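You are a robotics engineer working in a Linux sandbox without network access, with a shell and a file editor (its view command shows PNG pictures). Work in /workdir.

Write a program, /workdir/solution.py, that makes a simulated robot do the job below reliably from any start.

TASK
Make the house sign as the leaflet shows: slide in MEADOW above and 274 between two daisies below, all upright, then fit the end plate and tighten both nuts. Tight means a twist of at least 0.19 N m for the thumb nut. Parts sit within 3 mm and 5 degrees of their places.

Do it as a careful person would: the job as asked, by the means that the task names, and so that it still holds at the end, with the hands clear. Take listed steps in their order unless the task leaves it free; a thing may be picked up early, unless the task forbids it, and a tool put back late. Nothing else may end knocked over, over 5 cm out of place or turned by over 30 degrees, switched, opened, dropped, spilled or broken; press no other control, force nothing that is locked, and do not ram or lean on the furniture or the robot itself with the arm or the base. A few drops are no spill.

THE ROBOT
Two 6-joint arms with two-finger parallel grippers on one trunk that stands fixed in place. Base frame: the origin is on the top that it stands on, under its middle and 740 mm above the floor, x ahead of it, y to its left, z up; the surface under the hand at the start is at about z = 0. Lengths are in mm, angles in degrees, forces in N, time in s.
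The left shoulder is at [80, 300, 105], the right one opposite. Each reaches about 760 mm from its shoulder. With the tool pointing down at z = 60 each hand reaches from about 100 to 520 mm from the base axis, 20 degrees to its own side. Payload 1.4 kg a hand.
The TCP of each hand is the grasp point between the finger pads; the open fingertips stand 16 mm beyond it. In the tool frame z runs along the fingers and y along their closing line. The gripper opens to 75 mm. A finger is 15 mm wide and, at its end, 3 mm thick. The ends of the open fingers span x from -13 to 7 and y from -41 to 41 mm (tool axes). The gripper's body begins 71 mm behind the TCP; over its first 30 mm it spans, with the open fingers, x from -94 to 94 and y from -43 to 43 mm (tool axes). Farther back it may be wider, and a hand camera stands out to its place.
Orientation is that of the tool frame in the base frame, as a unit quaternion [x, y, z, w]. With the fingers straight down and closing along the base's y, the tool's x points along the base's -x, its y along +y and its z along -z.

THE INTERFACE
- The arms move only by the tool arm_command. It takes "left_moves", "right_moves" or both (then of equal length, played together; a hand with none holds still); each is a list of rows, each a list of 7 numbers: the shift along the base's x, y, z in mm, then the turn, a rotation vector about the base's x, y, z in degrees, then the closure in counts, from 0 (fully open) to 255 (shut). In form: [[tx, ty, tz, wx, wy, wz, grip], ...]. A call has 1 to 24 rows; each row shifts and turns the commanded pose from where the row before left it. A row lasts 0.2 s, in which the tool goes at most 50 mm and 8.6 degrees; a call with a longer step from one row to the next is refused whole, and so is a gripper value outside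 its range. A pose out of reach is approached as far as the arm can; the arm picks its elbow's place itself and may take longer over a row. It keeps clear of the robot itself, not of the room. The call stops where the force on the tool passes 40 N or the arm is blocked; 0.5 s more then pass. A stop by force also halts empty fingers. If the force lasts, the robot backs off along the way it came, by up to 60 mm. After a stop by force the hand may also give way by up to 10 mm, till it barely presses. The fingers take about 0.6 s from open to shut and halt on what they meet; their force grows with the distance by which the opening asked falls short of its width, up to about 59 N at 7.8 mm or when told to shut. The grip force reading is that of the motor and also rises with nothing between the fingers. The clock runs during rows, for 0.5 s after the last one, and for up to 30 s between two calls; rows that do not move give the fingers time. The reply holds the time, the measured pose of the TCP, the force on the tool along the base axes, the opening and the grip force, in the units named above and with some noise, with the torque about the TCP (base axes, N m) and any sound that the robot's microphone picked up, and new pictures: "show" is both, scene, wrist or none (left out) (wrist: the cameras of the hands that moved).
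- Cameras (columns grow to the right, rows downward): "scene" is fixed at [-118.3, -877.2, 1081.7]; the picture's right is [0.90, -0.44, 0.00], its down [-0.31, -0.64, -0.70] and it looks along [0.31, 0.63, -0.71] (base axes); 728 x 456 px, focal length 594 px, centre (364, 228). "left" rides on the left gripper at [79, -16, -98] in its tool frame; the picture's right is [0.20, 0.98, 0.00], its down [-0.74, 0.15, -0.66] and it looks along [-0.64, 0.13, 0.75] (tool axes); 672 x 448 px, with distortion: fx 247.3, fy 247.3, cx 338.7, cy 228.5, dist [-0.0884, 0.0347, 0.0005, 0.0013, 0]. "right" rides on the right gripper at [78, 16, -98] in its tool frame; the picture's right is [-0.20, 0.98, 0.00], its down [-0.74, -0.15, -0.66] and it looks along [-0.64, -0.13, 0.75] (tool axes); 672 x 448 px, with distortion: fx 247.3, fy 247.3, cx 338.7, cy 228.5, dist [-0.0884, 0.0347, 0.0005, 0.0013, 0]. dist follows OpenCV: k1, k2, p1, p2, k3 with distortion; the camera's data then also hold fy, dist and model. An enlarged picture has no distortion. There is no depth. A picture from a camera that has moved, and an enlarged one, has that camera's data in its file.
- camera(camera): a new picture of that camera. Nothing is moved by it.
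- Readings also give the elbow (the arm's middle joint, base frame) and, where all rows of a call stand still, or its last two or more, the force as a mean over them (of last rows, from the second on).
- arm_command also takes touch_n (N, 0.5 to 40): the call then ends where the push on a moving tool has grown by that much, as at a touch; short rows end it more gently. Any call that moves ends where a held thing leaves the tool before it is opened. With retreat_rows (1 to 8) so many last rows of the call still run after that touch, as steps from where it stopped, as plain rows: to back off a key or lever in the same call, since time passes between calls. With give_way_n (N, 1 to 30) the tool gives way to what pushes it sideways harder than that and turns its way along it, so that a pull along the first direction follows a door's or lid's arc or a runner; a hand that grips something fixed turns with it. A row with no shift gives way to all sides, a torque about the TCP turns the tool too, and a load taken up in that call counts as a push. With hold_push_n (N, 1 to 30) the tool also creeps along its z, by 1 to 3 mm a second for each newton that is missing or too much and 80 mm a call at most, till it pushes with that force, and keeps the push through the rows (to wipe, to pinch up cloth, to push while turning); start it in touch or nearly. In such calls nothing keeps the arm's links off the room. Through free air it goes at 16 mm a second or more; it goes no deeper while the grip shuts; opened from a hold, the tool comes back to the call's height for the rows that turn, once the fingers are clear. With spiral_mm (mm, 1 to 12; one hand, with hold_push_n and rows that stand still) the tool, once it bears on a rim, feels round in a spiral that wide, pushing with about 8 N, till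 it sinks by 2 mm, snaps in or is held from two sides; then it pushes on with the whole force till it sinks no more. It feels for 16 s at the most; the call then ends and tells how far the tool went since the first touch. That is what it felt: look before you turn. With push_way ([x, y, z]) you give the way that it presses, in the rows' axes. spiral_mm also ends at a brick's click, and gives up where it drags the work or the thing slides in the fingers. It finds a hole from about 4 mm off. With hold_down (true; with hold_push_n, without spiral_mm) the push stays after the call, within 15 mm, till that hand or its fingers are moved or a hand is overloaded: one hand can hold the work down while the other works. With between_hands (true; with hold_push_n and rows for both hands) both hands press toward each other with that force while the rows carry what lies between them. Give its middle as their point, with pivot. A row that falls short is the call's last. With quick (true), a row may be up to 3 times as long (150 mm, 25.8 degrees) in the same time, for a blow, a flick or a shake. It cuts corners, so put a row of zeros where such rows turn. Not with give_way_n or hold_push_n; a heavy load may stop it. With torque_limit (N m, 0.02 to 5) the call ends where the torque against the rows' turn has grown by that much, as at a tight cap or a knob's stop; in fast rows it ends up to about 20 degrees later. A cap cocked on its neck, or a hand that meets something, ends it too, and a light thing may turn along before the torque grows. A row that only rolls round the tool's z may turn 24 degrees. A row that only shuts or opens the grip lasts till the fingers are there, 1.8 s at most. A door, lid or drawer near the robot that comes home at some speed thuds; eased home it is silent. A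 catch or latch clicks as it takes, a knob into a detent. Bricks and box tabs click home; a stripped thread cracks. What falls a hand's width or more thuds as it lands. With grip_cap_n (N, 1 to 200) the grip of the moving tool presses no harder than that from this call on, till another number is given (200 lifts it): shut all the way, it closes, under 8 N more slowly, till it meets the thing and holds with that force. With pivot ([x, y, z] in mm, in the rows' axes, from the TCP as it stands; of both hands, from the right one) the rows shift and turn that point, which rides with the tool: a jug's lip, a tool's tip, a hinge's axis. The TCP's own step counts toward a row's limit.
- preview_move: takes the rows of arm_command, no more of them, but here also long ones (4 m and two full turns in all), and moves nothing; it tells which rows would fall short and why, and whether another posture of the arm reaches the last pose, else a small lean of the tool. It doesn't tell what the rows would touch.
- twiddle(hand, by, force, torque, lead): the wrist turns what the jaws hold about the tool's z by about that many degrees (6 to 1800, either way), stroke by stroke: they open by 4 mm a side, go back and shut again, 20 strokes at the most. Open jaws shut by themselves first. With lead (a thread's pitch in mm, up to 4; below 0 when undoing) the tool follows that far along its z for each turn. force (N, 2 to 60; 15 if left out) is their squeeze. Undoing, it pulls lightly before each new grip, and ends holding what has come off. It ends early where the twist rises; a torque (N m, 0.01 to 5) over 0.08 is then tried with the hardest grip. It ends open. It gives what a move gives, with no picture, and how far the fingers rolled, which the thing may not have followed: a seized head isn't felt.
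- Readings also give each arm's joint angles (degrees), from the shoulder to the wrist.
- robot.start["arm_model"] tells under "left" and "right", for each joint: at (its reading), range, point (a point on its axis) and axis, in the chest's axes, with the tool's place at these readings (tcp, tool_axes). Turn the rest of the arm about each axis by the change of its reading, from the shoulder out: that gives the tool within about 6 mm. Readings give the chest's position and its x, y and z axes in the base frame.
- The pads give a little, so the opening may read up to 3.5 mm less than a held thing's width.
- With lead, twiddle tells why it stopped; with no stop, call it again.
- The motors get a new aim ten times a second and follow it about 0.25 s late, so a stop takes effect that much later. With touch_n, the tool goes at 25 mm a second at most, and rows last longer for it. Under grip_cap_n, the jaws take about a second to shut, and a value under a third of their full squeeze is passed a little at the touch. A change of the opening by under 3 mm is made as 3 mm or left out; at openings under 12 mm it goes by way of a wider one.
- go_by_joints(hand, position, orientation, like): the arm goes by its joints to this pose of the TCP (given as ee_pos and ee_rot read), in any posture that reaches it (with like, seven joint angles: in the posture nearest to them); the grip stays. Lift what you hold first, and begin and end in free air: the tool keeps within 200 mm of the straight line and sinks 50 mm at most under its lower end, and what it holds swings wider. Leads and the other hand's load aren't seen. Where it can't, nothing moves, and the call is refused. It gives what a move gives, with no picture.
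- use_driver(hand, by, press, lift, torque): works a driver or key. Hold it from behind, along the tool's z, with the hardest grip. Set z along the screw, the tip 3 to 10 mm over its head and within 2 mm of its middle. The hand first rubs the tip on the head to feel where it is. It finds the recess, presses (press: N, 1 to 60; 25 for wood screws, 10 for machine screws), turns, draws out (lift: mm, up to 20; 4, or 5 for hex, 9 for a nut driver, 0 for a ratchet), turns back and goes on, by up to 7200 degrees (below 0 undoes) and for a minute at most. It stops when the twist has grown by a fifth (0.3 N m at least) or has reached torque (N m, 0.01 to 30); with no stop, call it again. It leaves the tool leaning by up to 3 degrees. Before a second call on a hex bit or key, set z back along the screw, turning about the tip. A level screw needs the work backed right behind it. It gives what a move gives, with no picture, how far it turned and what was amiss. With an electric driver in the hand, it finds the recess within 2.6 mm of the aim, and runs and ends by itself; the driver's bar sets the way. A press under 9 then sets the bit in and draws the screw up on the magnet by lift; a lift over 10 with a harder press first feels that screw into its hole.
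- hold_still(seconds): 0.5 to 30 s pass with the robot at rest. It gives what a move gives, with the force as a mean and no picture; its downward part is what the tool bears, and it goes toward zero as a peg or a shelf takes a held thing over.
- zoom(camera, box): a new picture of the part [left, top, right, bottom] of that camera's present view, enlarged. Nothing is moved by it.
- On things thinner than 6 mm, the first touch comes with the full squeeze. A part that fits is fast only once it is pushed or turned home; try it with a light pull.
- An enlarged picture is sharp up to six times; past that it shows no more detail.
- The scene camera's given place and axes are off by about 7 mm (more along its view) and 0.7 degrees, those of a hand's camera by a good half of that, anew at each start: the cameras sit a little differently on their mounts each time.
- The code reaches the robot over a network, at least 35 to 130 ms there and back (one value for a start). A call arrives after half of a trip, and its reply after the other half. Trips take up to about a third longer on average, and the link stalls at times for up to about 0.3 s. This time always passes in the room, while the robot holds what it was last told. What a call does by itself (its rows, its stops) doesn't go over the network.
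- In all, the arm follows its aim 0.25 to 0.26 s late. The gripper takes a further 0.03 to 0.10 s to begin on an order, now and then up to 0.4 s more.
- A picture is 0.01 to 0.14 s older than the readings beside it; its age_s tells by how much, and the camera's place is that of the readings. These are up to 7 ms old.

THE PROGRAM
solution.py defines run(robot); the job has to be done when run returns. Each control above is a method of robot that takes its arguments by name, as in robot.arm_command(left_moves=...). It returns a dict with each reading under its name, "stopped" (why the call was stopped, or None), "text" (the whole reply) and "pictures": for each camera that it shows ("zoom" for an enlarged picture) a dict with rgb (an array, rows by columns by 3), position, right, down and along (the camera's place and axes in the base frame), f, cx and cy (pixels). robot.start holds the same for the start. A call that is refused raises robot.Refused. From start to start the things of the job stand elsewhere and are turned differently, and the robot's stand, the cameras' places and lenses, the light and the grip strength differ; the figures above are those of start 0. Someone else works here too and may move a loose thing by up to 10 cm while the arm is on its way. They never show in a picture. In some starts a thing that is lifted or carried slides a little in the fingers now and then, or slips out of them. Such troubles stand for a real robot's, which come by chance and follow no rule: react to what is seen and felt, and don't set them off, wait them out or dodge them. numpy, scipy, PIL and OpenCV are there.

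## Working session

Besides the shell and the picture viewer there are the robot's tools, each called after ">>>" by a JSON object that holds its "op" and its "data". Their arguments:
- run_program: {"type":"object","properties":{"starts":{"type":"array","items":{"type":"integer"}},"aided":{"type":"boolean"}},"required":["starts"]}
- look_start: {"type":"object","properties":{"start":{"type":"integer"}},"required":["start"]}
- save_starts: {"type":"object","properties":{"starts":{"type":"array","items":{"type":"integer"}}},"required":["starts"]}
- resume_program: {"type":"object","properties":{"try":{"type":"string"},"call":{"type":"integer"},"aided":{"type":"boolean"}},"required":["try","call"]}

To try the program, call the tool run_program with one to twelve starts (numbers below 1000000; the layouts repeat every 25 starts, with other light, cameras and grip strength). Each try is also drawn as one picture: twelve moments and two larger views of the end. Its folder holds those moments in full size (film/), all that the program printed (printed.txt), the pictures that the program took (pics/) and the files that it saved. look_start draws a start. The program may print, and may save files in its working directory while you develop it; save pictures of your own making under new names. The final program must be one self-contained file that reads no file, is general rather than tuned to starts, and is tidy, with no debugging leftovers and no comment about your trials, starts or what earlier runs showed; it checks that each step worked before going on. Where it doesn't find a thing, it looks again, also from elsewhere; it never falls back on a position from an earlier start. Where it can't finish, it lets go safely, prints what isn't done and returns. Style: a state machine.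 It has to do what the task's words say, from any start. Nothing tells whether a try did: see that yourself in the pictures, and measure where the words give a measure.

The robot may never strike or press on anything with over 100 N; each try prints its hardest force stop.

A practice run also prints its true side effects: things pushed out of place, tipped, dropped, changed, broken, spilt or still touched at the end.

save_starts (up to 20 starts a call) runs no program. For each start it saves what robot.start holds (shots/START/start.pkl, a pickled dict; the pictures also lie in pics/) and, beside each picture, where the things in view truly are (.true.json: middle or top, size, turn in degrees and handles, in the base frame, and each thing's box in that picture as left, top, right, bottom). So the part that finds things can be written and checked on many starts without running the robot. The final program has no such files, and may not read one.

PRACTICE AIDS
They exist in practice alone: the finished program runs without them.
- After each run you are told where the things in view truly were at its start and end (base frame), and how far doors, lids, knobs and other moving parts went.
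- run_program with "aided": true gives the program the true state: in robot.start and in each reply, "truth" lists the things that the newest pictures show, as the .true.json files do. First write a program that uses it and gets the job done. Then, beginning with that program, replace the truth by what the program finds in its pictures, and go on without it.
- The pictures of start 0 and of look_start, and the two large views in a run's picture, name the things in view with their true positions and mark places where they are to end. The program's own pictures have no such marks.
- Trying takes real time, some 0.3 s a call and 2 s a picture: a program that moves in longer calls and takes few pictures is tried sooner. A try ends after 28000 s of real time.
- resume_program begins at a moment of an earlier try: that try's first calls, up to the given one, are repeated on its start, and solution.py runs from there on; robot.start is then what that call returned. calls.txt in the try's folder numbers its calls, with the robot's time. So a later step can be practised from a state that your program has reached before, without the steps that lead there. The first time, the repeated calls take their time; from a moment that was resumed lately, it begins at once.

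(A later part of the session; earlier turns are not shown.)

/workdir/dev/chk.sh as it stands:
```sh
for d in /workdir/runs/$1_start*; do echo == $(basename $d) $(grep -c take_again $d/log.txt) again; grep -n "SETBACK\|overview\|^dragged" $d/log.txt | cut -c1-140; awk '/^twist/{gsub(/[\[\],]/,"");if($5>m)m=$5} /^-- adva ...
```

>>> {"op": "run_program", "data": {"starts": [87,54,60,70,63]}}

```text
start 87: the program ran to its end; ended at 1388 s after 891 calls; force stops 0; side effects: none; picture: runs/041_start87/film.png
truly, at the start (base frame, mm): slate sign frame middle [401.0, 136.0, 19.0], turned 84.0 degrees; letter m tile middle [213.0, 79.0, 4.0], turned 95.0 degrees; letter e tile middle [632.0, 69.0, 4.0], turned -33.0 degrees; letter a tile middle [633.0, -87.0, 4.0], turned 91.0 degrees; letter d tile middle [352.0, -97.0, 4.0], turned 130.0 degrees; letter o tile middle [742.0, 140.0, 4.0], turned -119.0 degrees; letter w tile middle [128.0, -47.0, 4.0], turned 152.0 degrees; daisy tile middle [757.0, 14.0, 4.0], turned -79.0 degrees; number two tile middle [79.0, 110.0, 4.0], turned 56.0 degrees; number seven tile middle [722.0, -302.0, 4.0], turned 116.0 degrees; number four tile middle [138.0, -210.0, 4.0], turned 65.0 degrees; daisy tile middle [218.0, -20.0, 4.0], turned 147.0 degrees; end plate middle [390.0, -192.0, 10.0], turned -89.0 degrees; thumb nut middle [543.0, -172.0, 7.0], turned -128.0 degrees; thumb nut middle [263.0, -190.0, 7.0], turned 142.0 degrees; leaflet middle [433.0, -350.0, 133.0], turned 180.0 degrees
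truly, at the end (base frame, mm): slate sign frame middle [400.0, 136.0, 19.0], turned 84.0 degrees; letter m tile middle [359.0, 51.0, 18.0], turned 84.0 degrees; letter e tile middle [363.0, 86.0, 18.0], turned 84.0 degrees; letter a tile middle [366.0, 121.0, 18.0], turned 84.0 degrees; letter d tile middle [369.0, 155.0, 18.0], turned 84.0 degrees; letter o tile middle [373.0, 190.0, 18.0], turned 84.0 degrees; letter w tile middle [377.0, 225.0, 18.0], turned 84.0 degrees; daisy tile middle [443.0, 214.0, 18.0], turned 84.0 degrees; number two tile middle [430.0, 90.0, 18.0], turned 84.0 degrees; number seven tile middle [434.0, 131.0, 18.0], turned 84.0 degrees; number four tile middle [438.0, 173.0, 18.0], turned 84.0 degrees; daisy tile middle [425.0, 48.0, 18.0], turned 84.0 degrees; end plate middle [414.0, 267.0, 28.0], turned 84.0 degrees; thumb nut middle [481.0, 259.0, 32.0], turned 150.0 degrees; thumb nut middle [348.0, 273.0, 32.0], turned 161.0 degrees; leaflet middle [432.0, -350.0, 133.0], turned -179.0 degrees
The sign is assembled and both nuts are tight.

start 54: the program ran to its end; ended at 1284 s after 883 calls; force stops 0; side effects: none; picture: runs/041_start54/film.png
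truly, at the start (base frame, mm): slate sign frame middle [254.0, 320.0, 19.0], turned -109.0 degrees; letter m tile middle [468.0, 90.0, 4.0], turned -159.0 degrees; letter e tile middle [133.0, 567.0, 4.0], turned 162.0 degrees; letter a tile middle [436.0, 707.0, 4.0], turned 75.0 degrees; letter d tile middle [496.0, 13.0, 4.0], turned -100.0 degrees; letter o tile middle [211.0, 596.0, 4.0], turned -30.0 degrees; letter w tile middle [287.0, 59.0, 4.0], turned 43.0 degrees; daisy tile middle [549.0, 674.0, 4.0], turned 78.0 degrees; number two tile middle [370.0, -15.0, 4.0], turned 151.0 degrees; number seven tile middle [457.0, 599.0, 4.0], turned 97.0 degrees; number four tile middle [177.0, 59.0, 4.0], turned -115.0 degrees; daisy tile middle [522.0, -87.0, 4.0], turned -134.0 degrees; end plate middle [470.0, 293.0, 10.0], turned -13.0 degrees; thumb nut middle [445.0, 480.0, 7.0], turned 46.0 degrees; thumb nut middle [494.0, 158.0, 7.0], turned 158.0 degrees; sun picture tile middle [368.0, -267.0, 5.0], turned 2.0 degrees
truly, at the end (base frame, mm): slate sign frame middle [254.0, 321.0, 19.0], turned -109.0 degrees; letter m tile middle [314.0, 393.0, 18.0], turned -109.0 degrees; letter e tile middle [303.0, 360.0, 18.0], turned -109.0 degrees; letter a tile middle [292.0, 327.0, 18.0], turned -109.0 degrees; letter d tile middle [280.0, 294.0, 18.0], turned -109.0 degrees; letter o tile middle [268.0, 262.0, 18.0], turned -109.0 degrees; letter w tile middle [257.0, 229.0, 18.0], turned -109.0 degrees; daisy tile middle [196.0, 253.0, 18.0], turned -110.0 degrees; number two tile middle [237.0, 372.0, 18.0], turned -110.0 degrees; number seven tile middle [223.0, 332.0, 18.0], turned -110.0 degrees; number four tile middle [209.0, 293.0, 18.0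], turned -110.0 degrees; daisy tile middle [251.0, 411.0, 18.0], turned -110.0 degrees; end plate middle [211.0, 196.0, 28.0], turned -109.0 degrees; thumb nut middle [274.0, 175.0, 32.0], turned 104.0 degrees; thumb nut middle [148.0, 219.0, 32.0], turned -149.0 degrees; pennant picture tile middle [274.0, -455.0, 5.0], turned -94.0 degrees
The sign is assembled and both nuts are tight.

start 60: the program ran to its end; ended at 1125 s after 705 calls; force stops 0; side effects: none; picture: runs/041_start60/film.png
truly, at the start (base frame, mm): slate sign frame middle [219.0, 528.0, 19.0], turned -176.0 degrees; letter m tile middle [425.0, 267.0, 4.0], turned 151.0 degrees; letter e tile middle [451.0, 716.0, 4.0], turned -88.0 degrees; letter a tile middle [146.0, 673.0, 4.0], turned -179.0 degrees; letter d tile middle [306.0, 364.0, 4.0], turned -58.0 degrees; letter o tile middle [97.0, 750.0, 4.0], turned 66.0 degrees; letter w tile middle [130.0, 46.0, 4.0], turned -90.0 degrees; daisy tile middle [299.0, 698.0, 4.0], turned 170.0 degrees; number two tile middle [389.0, 117.0, 4.0], turned 38.0 degrees; number seven tile middle [545.0, 721.0, 4.0], turned 85.0 degrees; number four tile middle [199.0, 113.0, 4.0], turned 31.0 degrees; daisy tile middle [143.0, 202.0, 4.0], turned -21.0 degrees; end plate middle [460.0, 444.0, 10.0], turned 0.0 degrees; thumb nut middle [425.0, 606.0, 7.0], turned -49.0 degrees; thumb nut middle [455.0, 169.0, 7.0], turned -180.0 degrees; starfish picture tile middle [368.0, -261.0, 5.0], turned -93.0 degrees
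truly, at the end (base frame, mm): slate sign frame middle [219.0, 528.0, 19.0], turned -176.0 degrees; letter m tile middle [309.0, 502.0, 18.0], turned -176.0 degrees; letter e tile middle [274.0, 499.0, 18.0], turned -176.0 degrees; letter a tile middle [239.0, 497.0, 18.0], turned -176.0 degrees; letter d tile middle [204.0, 495.0, 18.0], turned -176.0 degrees; letter o tile middle [170.0, 492.0, 18.0], turned -176.0 degrees; daisy tile middle [301.0, 567.0, 18.0], turned -176.0 degrees; number four tile middle [176.0, 559.0, 18.0], turned -176.0 degrees; daisy tile middle [134.0, 556.0, 18.0], turned -176.0 degrees; end plate middle [460.0, 444.0, 10.0], turned 0.0 degrees; thumb nut middle [425.0, 606.0, 7.0], turned -49.0 degrees; thumb nut middle [455.0, 169.0, 7.0], turned -180.0 degrees; pennant picture tile middle [274.0, -355.0, 5.0], turned -94.0 degrees; lighthouse picture tile middle [368.0, -355.0, 5.0], turned -4.0 degrees; number five tile middle [369.0, 730.0, 4.0], turned -94.0 degrees; goldfish picture tile middle [274.0, -261.0, 5.0], turned 177.0 degrees
Stopped, since the end plate is not seen where it was. Not in place: the end plate, a thumb nut, a thumb nut

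start 70: the program ran to its end; ended at 1203 s after 822 calls; force stops 0; side effects: none; picture: runs/041_start70/film.png
truly, at the start (base frame, mm): slate sign frame middle [324.0, 310.0, 19.0], turned -90.0 degrees; letter m tile middle [421.0, -42.0, 4.0], turned -64.0 degrees; letter e tile middle [64.0, 517.0, 4.0], turned 0.0 degrees; letter a tile middle [620.0, 601.0, 4.0], turned -136.0 degrees; letter d tile middle [473.0, 119.0, 4.0], turned 25.0 degrees; letter o tile middle [181.0, 269.0, 4.0], turned -63.0 degrees; letter w tile middle [360.0, 26.0, 4.0], turned 82.0 degrees; daisy tile middle [288.0, 700.0, 4.0], turned 33.0 degrees; number two tile middle [92.0, 128.0, 4.0], turned -54.0 degrees; number seven tile middle [442.0, 606.0, 4.0], turned -165.0 degrees; number four tile middle [640.0, 3.0, 4.0], turned -48.0 degrees; daisy tile middle [267.0, 22.0, 4.0], turned 50.0 degrees; end plate middle [481.0, 331.0, 10.0], turned 8.0 degrees; thumb nut middle [467.0, 533.0, 7.0], turned -18.0 degrees; thumb nut middle [461.0, 204.0, 7.0], turned 179.0 degrees; sun picture tile middle [368.0, -267.0, 5.0], turned 2.0 degrees
truly, at the end (base frame, mm): slate sign frame middle [325.0, 310.0, 19.0], turned -90.0 degrees; letter m tile middle [358.0, 398.0, 18.0], turned -90.0 degrees; letter e tile middle [358.0, 364.0, 18.0], turned -90.0 degrees; letter a tile middle [358.0, 329.0, 18.0], turned -90.0 degrees; letter d tile middle [359.0, 294.0, 18.0], turned -90.0 degrees; letter o tile middle [359.0, 259.0, 18.0], turned -90.0 degrees; letter w tile middle [359.0, 224.0, 18.0], turned -90.0 degrees; daisy tile middle [291.0, 395.0, 18.0], turned -90.0 degrees; number two tile middle [291.0, 353.0, 18.0], turned -90.0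 degrees; number seven tile middle [292.0, 311.0, 18.0], turned -90.0 degrees; number four tile middle [292.0, 269.0, 18.0], turned -90.0 degrees; daisy tile middle [292.0, 227.0, 18.0], turned -90.0 degrees; end plate middle [326.0, 178.0, 28.0], turned 90.0 degrees; thumb nut middle [259.0, 179.0, 32.0], turned -142.0 degrees; thumb nut middle [393.0, 179.0, 32.0], turned -54.0 degrees; pennant picture tile middle [274.0, -455.0, 5.0], turned -94.0 degrees
The sign is assembled and both nuts are tight.

start 63: the program ran to its end; ended at 1171 s after 756 calls; force stops 0; side effects: none; picture: runs/041_start63/film.png
truly, at the start (base frame, mm): slate sign frame middle [332.0, 214.0, 19.0], turned -92.0 degrees; letter m tile middle [175.0, 168.0, 4.0], turned -69.0 degrees; letter e tile middle [292.0, 493.0, 4.0], turned -100.0 degrees; letter a tile middle [375.0, 447.0, 4.0], turned -46.0 degrees; letter d tile middle [366.0, -36.0, 4.0], turned -131.0 degrees; letter o tile middle [184.0, 264.0, 4.0], turned 52.0 degrees; letter w tile middle [159.0, 89.0, 4.0], turned -112.0 degrees; daisy tile middle [192.0, 376.0, 4.0], turned 76.0 degrees; number two tile middle [492.0, -11.0, 4.0], turned 30.0 degrees; number seven tile middle [476.0, 470.0, 4.0], turned 163.0 degrees; number four tile middle [446.0, -142.0, 4.0], turned -107.0 degrees; daisy tile middle [342.0, -177.0, 4.0], turned -46.0 degrees; end plate middle [470.0, 233.0, 10.0], turned -9.0 degrees; thumb nut middle [478.0, 347.0, 7.0], turned -93.0 degrees; thumb nut middle [501.0, 102.0, 7.0], turned -158.0 degrees; sun picture tile middle [368.0, -367.0, 5.0], turned 2.0 degrees
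truly, at the end (base frame, mm): slate sign frame middle [332.0, 214.0, 19.0], turned -92.0 degrees; letter m tile middle [367.0, 301.0, 18.0], turned -92.0 degrees; letter e tile middle [367.0, 267.0, 18.0], turned -92.0 degrees; letter a tile middle [366.0, 232.0, 18.0], turned -92.0 degrees; letter d tile middle [365.0, 197.0, 18.0], turned -92.0 degrees; letter o tile middle [364.0, 162.0, 18.0], turned -92.0 degrees; letter w tile middle [363.0, 127.0, 18.0], turned -92.0 degrees; daisy tile middle [297.0, 133.0, 18.0], turned -92.0 degrees; number two tile middle [301.0, 258.0, 18.0], turned -92.0 degrees; number seven tile middle [300.0, 216.0, 18.0], turned -92.0 degrees; number four tile middle [299.0, 174.0, 18.0], turned -92.0 degrees; daisy tile middle [302.0, 300.0, 18.0], turned -92.0 degrees; end plate middle [329.0, 82.0, 28.0], turned -92.0 degrees; thumb nut middle [396.0, 81.0, 32.0], turned 68.0 degrees; thumb nut middle [262.0, 85.0, 32.0], turned -42.0 degrees; pennant picture tile middle [274.0, -555.0, 5.0], turned -94.0 degrees
The sign is assembled and both nuts are tight.
```

```bash
cd /workdir; bash dev/chk.sh 041; grep -n "advance" runs/041_start60/log.txt | tail -2; tail -90 runs/041_start60/log.txt | cut -c1-220
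```

```text
== 041_start54 0 again
373:dragged [13.6 10.6  2.9] 4.59 [4.1, 2.9, 2.7]
twist 0.44; twist 0.41; 
== 041_start60 0 again
350:dragged [11.6  7.5  1.9] 3.67 [3.3, 1.7, 1.7]
427:SETBACK the daisy tile is not seen where it was
480:SETBACK the end plate is not seen where it was
489:SETBACK the end plate is not seen where it was
508:SETBACK the end plate is not seen where it was
521:SETBACK the end plate is not seen where it was
534:SETBACK the end plate is not seen where it was
543:SETBACK the end plate is not seen where it was
562:SETBACK the end plate is not seen where it was
571:SETBACK the end plate is not seen where it was
590:SETBACK the end plate is not seen where it was
619:SETBACK the end plate is not seen where it was

== 041_start63 1 again
twist 0.43; twist 0.41; 
== 041_start70 1 again
177:dragged [10.   4.8  1.5] 3.37 [3.9, 1.5, 1.1]
453:dragged [14.4  8.9 10.1] 4.95 [3.0, 2.7, 1.6]
twist 0.36; twist 0.38; 
== 041_start87 0 again
171:dragged [12.6 -3.9  3.8] 3.77 [3.4, -0.7, 1.1]
327:dragged [ 3.1 -8.9 -6.5] 2.64 [-4.7, -3.3, 1.6]
332:SETBACK the 7 tile is not seen where it was
355:dragged [ -2.3  -0.  -15. ] 0.21 [-0.6, -0.9, 0.6]
360:SETBACK the 7 tile is not seen where it was
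375:dragged [ 9.7 -3.1 -1. ] 3.61 [1.4, -0.9, 2.8]
425:SETBACK the right arm stopped: a move fell short
481:dragged [ 4.8 -2.8 -4.5] 2.27 [3.5, -2.3, -0.4]
486:SETBACK the daisy tile is not seen where it was
509:dragged [10.8 -4.5  3. ] 3.37 [2.1, -1.6, 0.8]
twist 0.36; twist 0.37; 
422:-- advance 4 #515 916s
471:-- advance daisy #571 1010s
grip right 14 0 3.17 [ 461.7 -304.3    0. ]
-- approach plate #643 1179s
measure v195 None
SETBACK the end plate is not seen where it was
-- recover plate #645 1184s
-- choose plate #647 1185s
-- search plate #647 1185s
around v196 0.77/188 plate [ 464.9 -313.2   -5.4]
around v197
around v198
around v199
around v200 0.75/183 plate [ 465.7 -312.9   -5.9]
around v201
around v202
around v203
around v204
around v205
around v206 0.71/154 0.86/129 plate [ 312.1 -261.5    4. ] plate [ 262.5 -213.7   -2.2]
-- choose plate #656 1210s
grip left 14 30 2.32 [ 262.5 -213.7    0. ]
-- approach plate #656 1210s
measure v207 None 0.73/165
SETBACK the end plate is not seen where it was
-- recover plate #660 1219s
-- choose plate #661 1220s
-- search plate #661 1220s
around v208 0.73/164 plate [ 270.9 -209.1   -2.7]
around v209 0.77/162 plate [ 266.1 -209.     7.9]
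around v210 0.76/171 plate [ 270.5 -212.1   -4.6]
around v211
around v212
around v213
around v214
around v215
around v216 0.74/118 plate [ 368.8 -217.6   -0.8]
around v217
around v218 0.73/190 0.75/153 0.73/140 0.76/121 plate [ 269.2 -216.5   -1.1] plate [ 266.7 -307.8    9. ] plate [ 363.  -315.5    5.9] plate [ 318.  -260.3    8.1]
around v219 0.71/145 0.74/125 plate [ 265.9 -297.7   13.5] plate [ 317.7 -253.5   17.7]
around v220
around v221
around v222
around v223
around v224 0.74/150 plate [ 266.3 -307.8    9.1]
around v225 0.70/121 plate [ 318.  -253.7   17.2]
around v226
around v227
around v228 0.78/176 0.74/150 0.77/149 0.77/136 0.81/125 plate [ 375.3 -311.7   -6.2] plate [ 318.8 -262.9   -0.2] plate [ 272.9 -212.7   -6.6] plate [ 267.6 -298.4   -2.1] plate [ 398.  -263.2   15.2]
-- choose plate #677 1265s
grip right 14 0 3.06 [ 398.  -263.2   15.2]
-- approach plate #677 1265s
measure v229 None
SETBACK the end plate is not seen where it was
-- recover plate #679 1269s
-- choose plate #681 1270s
-- search plate #681 1270s
around v230 0.72/166 plate [ 464.1 -311.8   -6.1]
around v231 0.72/167 plate [ 448.1 -290.2   14.6]
around v232
around v233
around v234
around v235
around v236
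around v237
around v238
around v239
around v240
around v241
around v242
around v243
around v244
around v245
around v246
around v247
around v248
around v249
around v250 0.71/153 0.73/148 0.71/122 plate [ 407.5 -263.8    6.5] plate [ 268.9 -214.5   -3.1] plate [ 366.5 -214.9   -2.9]
around v251 0.73/162 0.75/132 plate [ 546.7 -209.6   11.8] plate [ 354.  -213.4   19.8]
around v252
around v253
around v254
around v255
around v256
around v257
around v258
around v259
around v260 0.71/174 0.82/146 0.71/139 plate [ 368.1 -217.    -6.6] plate [ 467.7 -215.6   -7.8] plate [ 361.2 -314.4    3.6]
-- choose plate #702 1346s
grip right 14 0 3.16 [ 467.7 -215.6    0. ]
-- give_up plate #702 1346s
-- finish plate #702 1346s
```

```bash
cd /workdir; head -12 runs/041_start60/log.txt | cut -c1-400; sed -n 468,492p runs/041_start60/log.txt | cut -c1-200; ls runs/041_start60 runs/041_start60/dbg | head -40; cat src/f_world.py
```

```text
-- survey M #0 0s
marks frame:9 daisy:1 4:6 D:3 2:8 W:2 daisy:4 M:5 A:3 daisy:6 O:3 5:2 7:2 plate:4 nut:8 nut:8 [50.0, -50.0]
rss 557
-- choose M #72 251s
grip left 35.00 0 0.08 [419.4 270.6   0. ]
-- approach M #72 252s
measure v001 1.00/130
at [ 0.2  1.2 -2.2  0.   0.  -0.1]
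-- grasp M #74 264s
lowered [0.1 0.7 1.9] 0.30 [-0.1, -0.7, 3.5]
gap 33.60 35.00
-- carry M #79 270s
-- check_tile daisy #568 1007s
frame v157 0.98/271 [-0.5  0.   0.1  0.1  0.  -0.2]
inspect v158 1.00/80 [ 81.8 -33.4  13.8  -0.    0.1   0.3] left 0
-- advance daisy #571 1010s
-- choose plate #571 1010s
grip left 14 30 2.67 [ 269.1 -215.5    0. ]
-- approach plate #571 1011s
measure v159 None 0.72/161 0.73/119
-- choose plate #575 1020s
grip right 14 0 3.07 [ 319.  -264.1    0. ]
-- approach plate #575 1020s
measure v160 None
SETBACK the end plate is not seen where it was
-- recover plate #579 1030s
-- choose plate #581 1033s
-- search plate #581 1033s
around v161 0.77/157 0.73/151 0.81/148 0.71/144 0.72/139 plate [ 269.8 -210.6   -6.8] plate [ 327.7 -166.3    1.8] plate [ 364.5 -211.7    3.5] plate [ 318.8 -261.    -2.7] plate [ 408.3 -264.7    8.9
-- choose plate #584 1037s
grip right 14 0 3.12 [ 364.5 -211.7    0. ]
-- approach plate #584 1038s
measure v162 None
SETBACK the end plate is not seen where it was
-- recover plate #586 1043s
-- choose plate #588 1044s
-- search plate #588 1044s
runs/041_start60:
calls.txt
dbg
film
film.png
log.txt
pics
printed.txt
solution.py
state_571.pkl
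state_72.pkl
tap.pkl
tap.txt

runs/041_start60/dbg:
v001_measure.jpg
v002_hold.jpg
v003_frame.jpg
v004_frame.jpg
v005_inspect.jpg
v006_frame.jpg
v007_inspect.jpg
v008_around.jpg
v009_around.jpg
v010_around.jpg
v011_around.jpg
v012_around.jpg
v013_around.jpg
v014_around.jpg
v015_around.jpg
v016_around.jpg
v017_around.jpg
v018_around.jpg
v019_around.jpg
v020_around.jpg
v021_around.jpg
v022_around.jpg
v023_around.jpg
v024_around.jpg
v025_around.jpg


# ---------------------------------------------------------------- what is known of the table

SYMMETRY = {"plate": 180, "nut": 0.001}
CELL = 5.0
MAP_X, MAP_Y = np.arange(-150, 850, CELL), np.arange(-900, 900, CELL)


def motions(T):
    """The six small motions of a frame, as rows of shift, spin and a point on the spin's axis."""
    return np.c_[np.kron(np.eye(2), T[:3, :3].T), np.tile(T[:3, 3], (6, 1))]


def felt_at(T, rows):
    """The twists that such motions give to a pose, as columns."""
    shifts = rows[:, :3] + np.cross(np.radians(rows[:, 3:6]), T[:3, 3] - rows[:, 6:])
    return np.c_[shifts @ T[:3, :3], rows[:, 3:6] @ T[:3, :3]].T


class HandEye:
    """A hand camera at the moment of one picture."""
    UNSTEADY = np.array([1, 1, 1, 0.2, 0.2, 0.2])

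    def __init__(self, arm):
        self.owner, self.q, self.terms, self.known_for = arm, arm.q, arm.error_terms(arm.q), None

    def camera(self):
        arm = self.owner
        if self.known_for is not arm.error:
            links = arm.footing() @ arm.chain(self.q + (self.terms * arm.error[:18].reshape(3, 6)).sum(0))
            tool = links[-1] @ twist(arm.error[18:24])
            joints = np.tile([motions(link)[3 + axis] for link, axis in zip(links, JOINT_AXES)], (3, 1))
            joints[:, 3:6] *= self.terms.reshape(18, 1)
            self.motions = np.vstack([joints, motions(tool), motions(shift(*arm.base))])
            self.pose, self.known_for = tool @ arm.mount, arm.error
        return self.pose


class SceneEye:
    """The fixed camera, with the error of its given pose."""
    UNSTEADY = np.array([1, 1, 3, 0.05, 0.05, 0.05])
    ERROR_MEAN, ERROR_SPREAD = np.zeros(6), np.array([6, 6, 12, 0.6, 0.6, 0.6])

    def __init__(self, picture):
        axes = Rotation.from_matrix(np.c_[picture["right"], picture["down"], picture["along"]]).as_matrix()
        self.given, self.error, self.owner = pose(axes, picture["position"]), np.zeros(6), self
        self.motions = motions(self.given)

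    def camera(self):
        return self.given @ twist(self.error)


class Mark:
    """A thing at one place of rest, with the fits that show it there."""

    def __init__(self, label, T):
        self.label, self.pose, self.sightings = label, flat(T[0, 3], T[1, 3], yaw_of(T)), []

    def facing(self, T):
        """Of the poses that look alike, the one nearest to T."""
        period = SYMMETRY.get(self.label, 360)
        return self.pose @ turn(2, period * np.round((yaw_of(T) - yaw_of(self.pose)) / period))

    def matches(self, T, within):
        return apart(self.pose, T) < within and abs(wrap(yaw_of(T) - yaw_of(self.facing(T)))) < 3 + within / 4

    def add(self, fit):
        wobble = felt_at(fit.pose, motions(fit.eye.camera())) * fit.eye.UNSTEADY
        floor = np.array([0.3, 0.3, 0.3 + 0.004 * length(fit.in_camera[:3, 3]), 0.3, 0.3, 0.1])
        spread = inv(fit.information + 1e-4 * np.eye(6)) + wobble @ wobble.T + np.diag(floor ** 2)
        self.sightings = self.sightings[:20] + self.sightings[20:][-50:] + [(fit, inv(spread))]


class Perch(Mark):
    """A thing that lies on top of something or leans on it; it is of no use for the calibration."""

    def __init__(self, label, T):
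        super().__init__(label, T)
        self.pose = T

    def add(self, fit):
        self.pose = fit.pose


def calibrate(owners, marks, rounds):
    """Adjust the errors of the arms and of the scene camera, and the marks, until all sightings agree."""
    edges = np.cumsum([0] + [len(owner.error) for owner in owners])
    parts, n = {owner: slice(a, b) for owner, a, b in zip(owners, edges, edges[1:])}, edges[-1]
    stiffness = np.concatenate([owner.ERROR_SPREAD for owner in owners]) ** -2.0
    for _ in range(rounds):
        A, followers = np.diag(stiffness), []
        b = stiffness * np.concatenate([owner.ERROR_MEAN - owner.error for owner in owners])
        for mark in marks:
            N, g = np.diag(np.r_[np.zeros(n), [1e-6] * 3]), np.zeros(n + 3)
            for fit, weight in mark.sightings:
                eye, seen = fit.eye, fit.pose
                T = mark.facing(seen)
                residual, J = untwist(inv(T) @ seen), np.zeros((6, n + 3))
                J[:, parts[eye.owner]] = felt_at(T, eye.motions)
                J[:2, n:n + 2], J[5, n + 2] = -T[:2, :2].T, -1
                weighted = J.T @ weight / (1 + residual @ weight @ residual / 12)
                N, g = N + weighted @ J, g - weighted @ residual
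            K = np.linalg.solve(N[n:, n:], np.c_[N[n:, :n], g[n:]])
            A, b = A + N[:n, :n] - N[:n, n:] @ K[:, :n], b + g[:n] - N[:n, n:] @ K[:, n]
            followers.append(K)
        step = np.linalg.solve(A, b)
        for owner in owners:
            owner.error = owner.error + step[parts[owner]]
        for mark, K in zip(marks, followers):
            dx, dy, dyaw = K[:, n] - K[:, :n] @ step
            mark.pose = shift(dx, dy) @ mark.pose @ turn(2, dyaw)


def disc(radius):
    size = 2 * round(radius / CELL) + 1
    return cv2.getStructuringElement(cv2.MORPH_ELLIPSE, (size, size))


def distance_to(mask):
    return CELL * cv2.distanceTransform(np.uint8(~mask), cv2.DIST_L2, cv2.DIST_MASK_PRECISE)


def cells(points):
    """Map indices of points."""
    return tuple(np.clip(np.round((points[..., k] - axis[0]) / CELL), 0, len(axis) - 1).astype(int)
                 for k, axis in enumerate((MAP_X, MAP_Y)))


def footprint(T, half):
    local = (np.dstack(np.meshgrid(MAP_X, MAP_Y, indexing="ij")) - T[:2, 3]) @ levelled(T)[:2, :2]
    return (np.abs(local) < half).all(-1)


def mosaic(views, bare):
    """The table from above with colours counted from those of the `bare` cells, and where it is wood."""
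    looks, wood = np.zeros((2, *bare.shape), np.float32)
    total = np.zeros((*bare.shape, 3), np.float32)
    for view in views:
        colour, seen = view.plan(inv(view.camera), MAP_X, MAP_Y)
        slant = np.hypot(MAP_X[:, None] - view.camera[0, 3], MAP_Y - view.camera[1, 3]) / view.camera[2, 3]
        seen &= slant < 2.4
        if (seen & bare).sum() > 150:
            colour[..., 2] += colour[..., 1] / 2
            colour -= np.median(colour[seen & bare], 0)
            weight = seen * (1 + slant ** 2) ** -1.5
            looks += weight
            total += weight[..., None] * np.clip(colour, -0.6, 0.6)
            wood += weight * ((np.abs(colour[..., 2] - 0.05) < 0.125) & (np.abs(colour[..., 0] + 0.12) < 0.58))
    plan = Plan(total / np.maximum(looks, 1e-6)[..., None], looks > 0, MAP_X, MAP_Y)
    return plan, cv2.medianBlur(np.uint8(wood > 0.35 * looks), 3) > 0


def morph(mask, operation, radius):
    return cv2.morphologyEx(np.uint8(mask), operation, disc(radius)) > 0


def larger(mask, area):
    """The connected parts of a mask that cover more than an area."""
    _, parts, sizes, _ = cv2.connectedComponentsWithStats(np.uint8(mask))
    return mask & (sizes[parts, cv2.CC_STAT_AREA] * CELL ** 2 > area)


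class Room:
    """Where the table is bare, and how high all that is not part of the job may stand.

    `heights` rise wherever no table is seen; `boards` holds the light things that lean away from the parts."""

    def __init__(self, plan, wood, world):
        arms, marks, things = world.arms, world.marks, world.covered(14)
        chest = np.mean([arm.base for arm in arms], 0)
        feet = np.any([footprint(shift(*place), half) for place, half in
                       [(chest, (70, 60))] + [(arm.footing()[:3, 3] + arm.base, (50, 110)) for arm in arms]], 0)
        stand = footprint(shift(chest[0] - 30, chest[1]), (110, 330)) | feet
        parts = cv2.connectedComponents(np.uint8(morph(wood | things, cv2.MORPH_OPEN, 12)))[1]
        table = np.isin(parts, parts[things]) & (parts > 0)
        tall = morph(larger(~table & ~stand, 12000), cv2.MORPH_CLOSE, 30) & ~things & ~stand
        depth = distance_to(~tall) - distance_to(tall)
        self.heights = np.maximum(np.minimum(3 * (depth + 30), 12 * (depth + 6)), 10 * (~table & ~stand))
        among = np.zeros(wood.shape, np.uint8)
        places = np.c_[cells(np.array([mark.pose[:2, 3] for mark in marks]))[::-1]]
        cv2.fillConvexPoly(among, cv2.convexHull(places.astype(np.int32)), 1)
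        self.table, self.afar = table, distance_to(among > 0)
        self.bare = table & ~feet & (self.heights < 1) & (self.afar < 45)
        light = plan.seen & (cv2.GaussianBlur(plan.colour[..., 0], (0, 0), 3) > -0.45)
        self.boards = self.slopes(tall, morph(larger(morph(tall & light, cv2.MORPH_OPEN, 30), 30000), cv2.MORPH_CLOSE, 80))

    def slopes(self, tall, light):
        """Heights that rise away from the parts over all that is broad and light and has table in front of it."""
        mask = tall & light
        edges = np.dstack(np.gradient(cv2.GaussianBlur(np.float32(mask), (0, 0), 4)))
        away = max(turn(2, np.arange(0, 360, 5))[:, :2, 0],
                   key=lambda way: (np.maximum(edges @ way, 0) ** 8 * np.exp(-self.afar / 80)).sum())
        steps = np.arange(1, 30)[:, None] * away
        fronted = np.any([ndimage.shift(self.table, 3 * step, order=0) for step in steps], 0)
        mask = tall & morph(morph(mask & fronted, cv2.MORPH_OPEN, 40), cv2.MORPH_DILATE, 20)
        behind, heights = mask, 15.0 * mask
        for step in steps:
            behind = behind & ndimage.shift(mask, step, order=0, mode="nearest")
            heights += 2.1 * CELL * behind
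        return cv2.dilate(heights, disc(10))

    def intrusion(self, points):
        """Mean depth of points (..., n, 3) under the heights."""
        return np.clip(self.heights[cells(points)] - np.maximum(points[..., 2], 0), 0, 200).mean(-1)

    def collision(self, points):
        """Greatest depth of points (..., n, 3) in the boards."""
        return np.maximum(self.boards[cells(points)] - np.maximum(points[..., 2], 0), 0).max(-1)


class World:
    """The arms, the cameras, and the marks of all things that have been found."""

    def __init__(self, robot):
        self.robot, self.arms = robot, [Arm(robot, "left"), Arm(robot, "right")]
        self.scene = SceneEye(robot.start["pictures"]["scene"])
        self.marks, self.former, self.last_seen = [], [], {}
        self.frame_label, self.room, self.plain_wood = "frame", None, None
        self.lenses = {arm: View(robot.start["pictures"][arm.name], None) for arm in self.arms}

    def look(self, arm=None, box=None):
        """A new view of a hand camera or of the scene camera, whole or a box of it enlarged."""
        name = arm.name if arm else "scene"
        reply = self.robot.camera(camera=name) if box is None else self.robot.zoom(camera=name, box=box)
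        picture = reply["pictures"][name if box is None else "zoom"]
        if not arm:
            return View(picture, self.scene)
        view = View(picture, HandEye(arm))
        hide_hand(view, arm.mount, arm.gap)
        return view

    def look_around(self, arm, label, place):
        """Fits of the things of a kind around a place, on the table or on others, but not as pictures on a leaflet."""
        is_frame = label == self.frame_label
        for x, y, reach in [(0, 0, 140 + length(SHAPES[label].half)), *grid((-60, 60), (-60, 60), [90])]:
            middle = place + (x, y)
            view = self.close_up(arm, apply(shift(*middle), corners(box(-reach, reach, -reach, reach, 0, 20))))
            for base in (0,) if is_frame else (0, 18):
                fits = find(view, label, middle, reach, LEVEL if is_frame else ASKEW, base)
                note("around", view, fits, *[f"{fit.label} {fit.pose[:3, 3]}" for fit in fits])
                for fit in sorted(fits, key=lambda fit: -fit.share):
                    height = self.room.heights[cells(fit.pose[:3, 3])]
                    if fit.label == label and (height < 70 or fit.share > 0.92) and (label in WIDTHS or fit.share > 0.8):
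                        yield fit
                    elif fit.label == "standing nut" and height < 70 and not inside(self.frame, fit.pose, 0):
                        yield fit

    def find_mount(self, arm, wide, close):
        """Find the camera's place on the hand from views of the open fingers, and mask them anew."""
        for view in wide + close:
            view.free[:] = 1
        nominal = nominal_mount(arm.side)
        mounts = [untwist(inv(nominal) @ T) for T in (find_mount(view, arm.side) for view in wide) if T is not None]
        if not mounts:
            raise Setback(f"the {arm.name} camera does not show its fingers")
        arm.mount, arm.error = nominal @ twist(np.median(mounts, 0)), arm.error.copy()
        for view in wide + close:
            hide_hand(view, arm.mount, OPEN)

    def close_up(self, arm, points):
        """An enlarged view that holds some points, as far as the camera sees them."""
        lens = self.lenses[arm]
        uv = np.clip(lens.pixels(apply(inv(arm.tool() @ arm.mount), points)), 0, lens.size)
        half = np.clip((np.ptp(uv, axis=0) / lens.size).max(), 0.2, 0.9) * lens.size / 2
        middle = np.clip((uv.min(0) + uv.max(0)) / 2, half, lens.size - half)
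        return self.look(arm, np.round(np.r_[middle - half, middle + half]).astype(int).tolist())

    @property
    def frame(self):
        return self.all(self.frame_label)[0]

    def all(self, label):
        return sorted((mark for mark in self.marks if mark.label == label), key=lambda mark: -len(mark.sightings))

    def record(self, fit, within):
        """Add a fit to the mark that it matches, or else to a new one."""
        mark = next((mark for mark in self.all(fit.label) if mark.matches(fit.pose, within)), None)
        if mark is None:
            mark = Mark(fit.label, fit.pose)
            self.marks.append(mark)
        mark.add(fit)
        return mark

    def record_close(self, fit):
        """Record a fit that was made from near enough to tell whether the thing lies flat on the table."""
        if fit.pose[2, 3] > 6 or tilt_of(fit.pose) > 7:
            self.marks.append(Perch(fit.label, fit.pose))
        else:
            self.record(fit, 20)

    def retire(self, mark):
        """The thing has left this place; its sightings still serve the calibration."""
        if mark in self.marks:
            self.marks.remove(mark)
            self.last_seen[mark.label] = mark.pose
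            self.former += [mark] * (len(mark.sightings) > 1)

    def close_frame(self):
        """From now on the frame is known with its end plate."""
        frame = self.frame
        self.frame_label = frame.label = "closed frame"

    def calibrate(self, rounds=2):
        calibrate([*self.arms, self.scene], [mark for mark in self.marks + self.former if mark.sightings], rounds)

    def take_in_tiles(self, views):
        """Find the tiles in views, calibrating as they come, and sort the fits anew at the end."""
        for view in views:
            for fit in find(view, "M", view.camera[:2, 3], 2.4 * view.camera[2, 3], ROUGH):
                self.record(fit, 50)
            self.calibrate()
        fits = [fit for mark in self.marks if mark.label in WIDTHS for fit, _ in mark.sightings]
        self.marks = [mark for mark in self.marks if mark.label not in WIDTHS]
        for fit in sorted(fits, key=lambda fit: length(fit.in_camera[:3, 3])):
            if all(mark.matches(fit.pose, 35) for mark in self.marks if apart(mark.pose, fit.pose) < 35):
                self.record(fit, 35)
        self.calibrate(4)

    def covered(self, margin):
        return np.any([footprint(mark.pose, SHAPES[mark.label].half + margin) for mark in self.marks], 0)

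    def take_in_others(self, views, labels):
        """Mark the places that views best bear out as a frame, a plate or a nut; their mosaic, and where it is wood."""
        plan, wood = mosaic(views, self.plain_wood)
        for label in labels:
            missing = (2 if label == "nut" else 1) - len(self.all(label))
            too_far = distance_to(morph(wood, cv2.MORPH_OPEN, 12)) > SHAPES[label].half.min() + 20
            if label in self.last_seen:
                too_far |= ~footprint(self.last_seen[label], SHAPES[label].half + 130)
            places = plan.without(self.covered(3) | too_far).spot(label) if missing > 0 else []
            table = [[fit_thing(view, label, place, LEVEL) for place in places] for view in views]
            borne = [list(filter(None, fits)) for fits in zip(*table) if any(fit and fit.share > 0.82 for fit in fits)]
            for fits in sorted(borne, key=lambda fits: -sum(fit.share - 0.6 for fit in fits))[:missing]:
                mark = Mark(label, max(fits, key=lambda fit: fit.count).pose)
                self.marks.append(mark)
                for fit in fits:
                    if mark.matches(fit.pose, 20):
                        mark.add(fit)
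            self.calibrate()
        return plan, wood

    def draw_map(self, views, labels):
        """From a mosaic of views, find the things that are no tiles, and the room."""
        tiles = [mark for mark in self.marks if mark.label in WIDTHS]
        if not tiles:
            raise Setback("no tile has been found")
        near, on = (np.any([footprint(tile.pose, reach) for tile in tiles], 0) for reach in (70, 40))
        self.plain_wood = near & ~on
        self.room = Room(*self.take_in_others(views, labels), self)


def inside(mark, T, margin):
    """Whether a pose lies over a thing's footprint."""
    return (np.abs((inv(levelled(mark.pose)) @ T)[..., :2, 3]) < SHAPES[mark.label].half + margin).all(-1)
```

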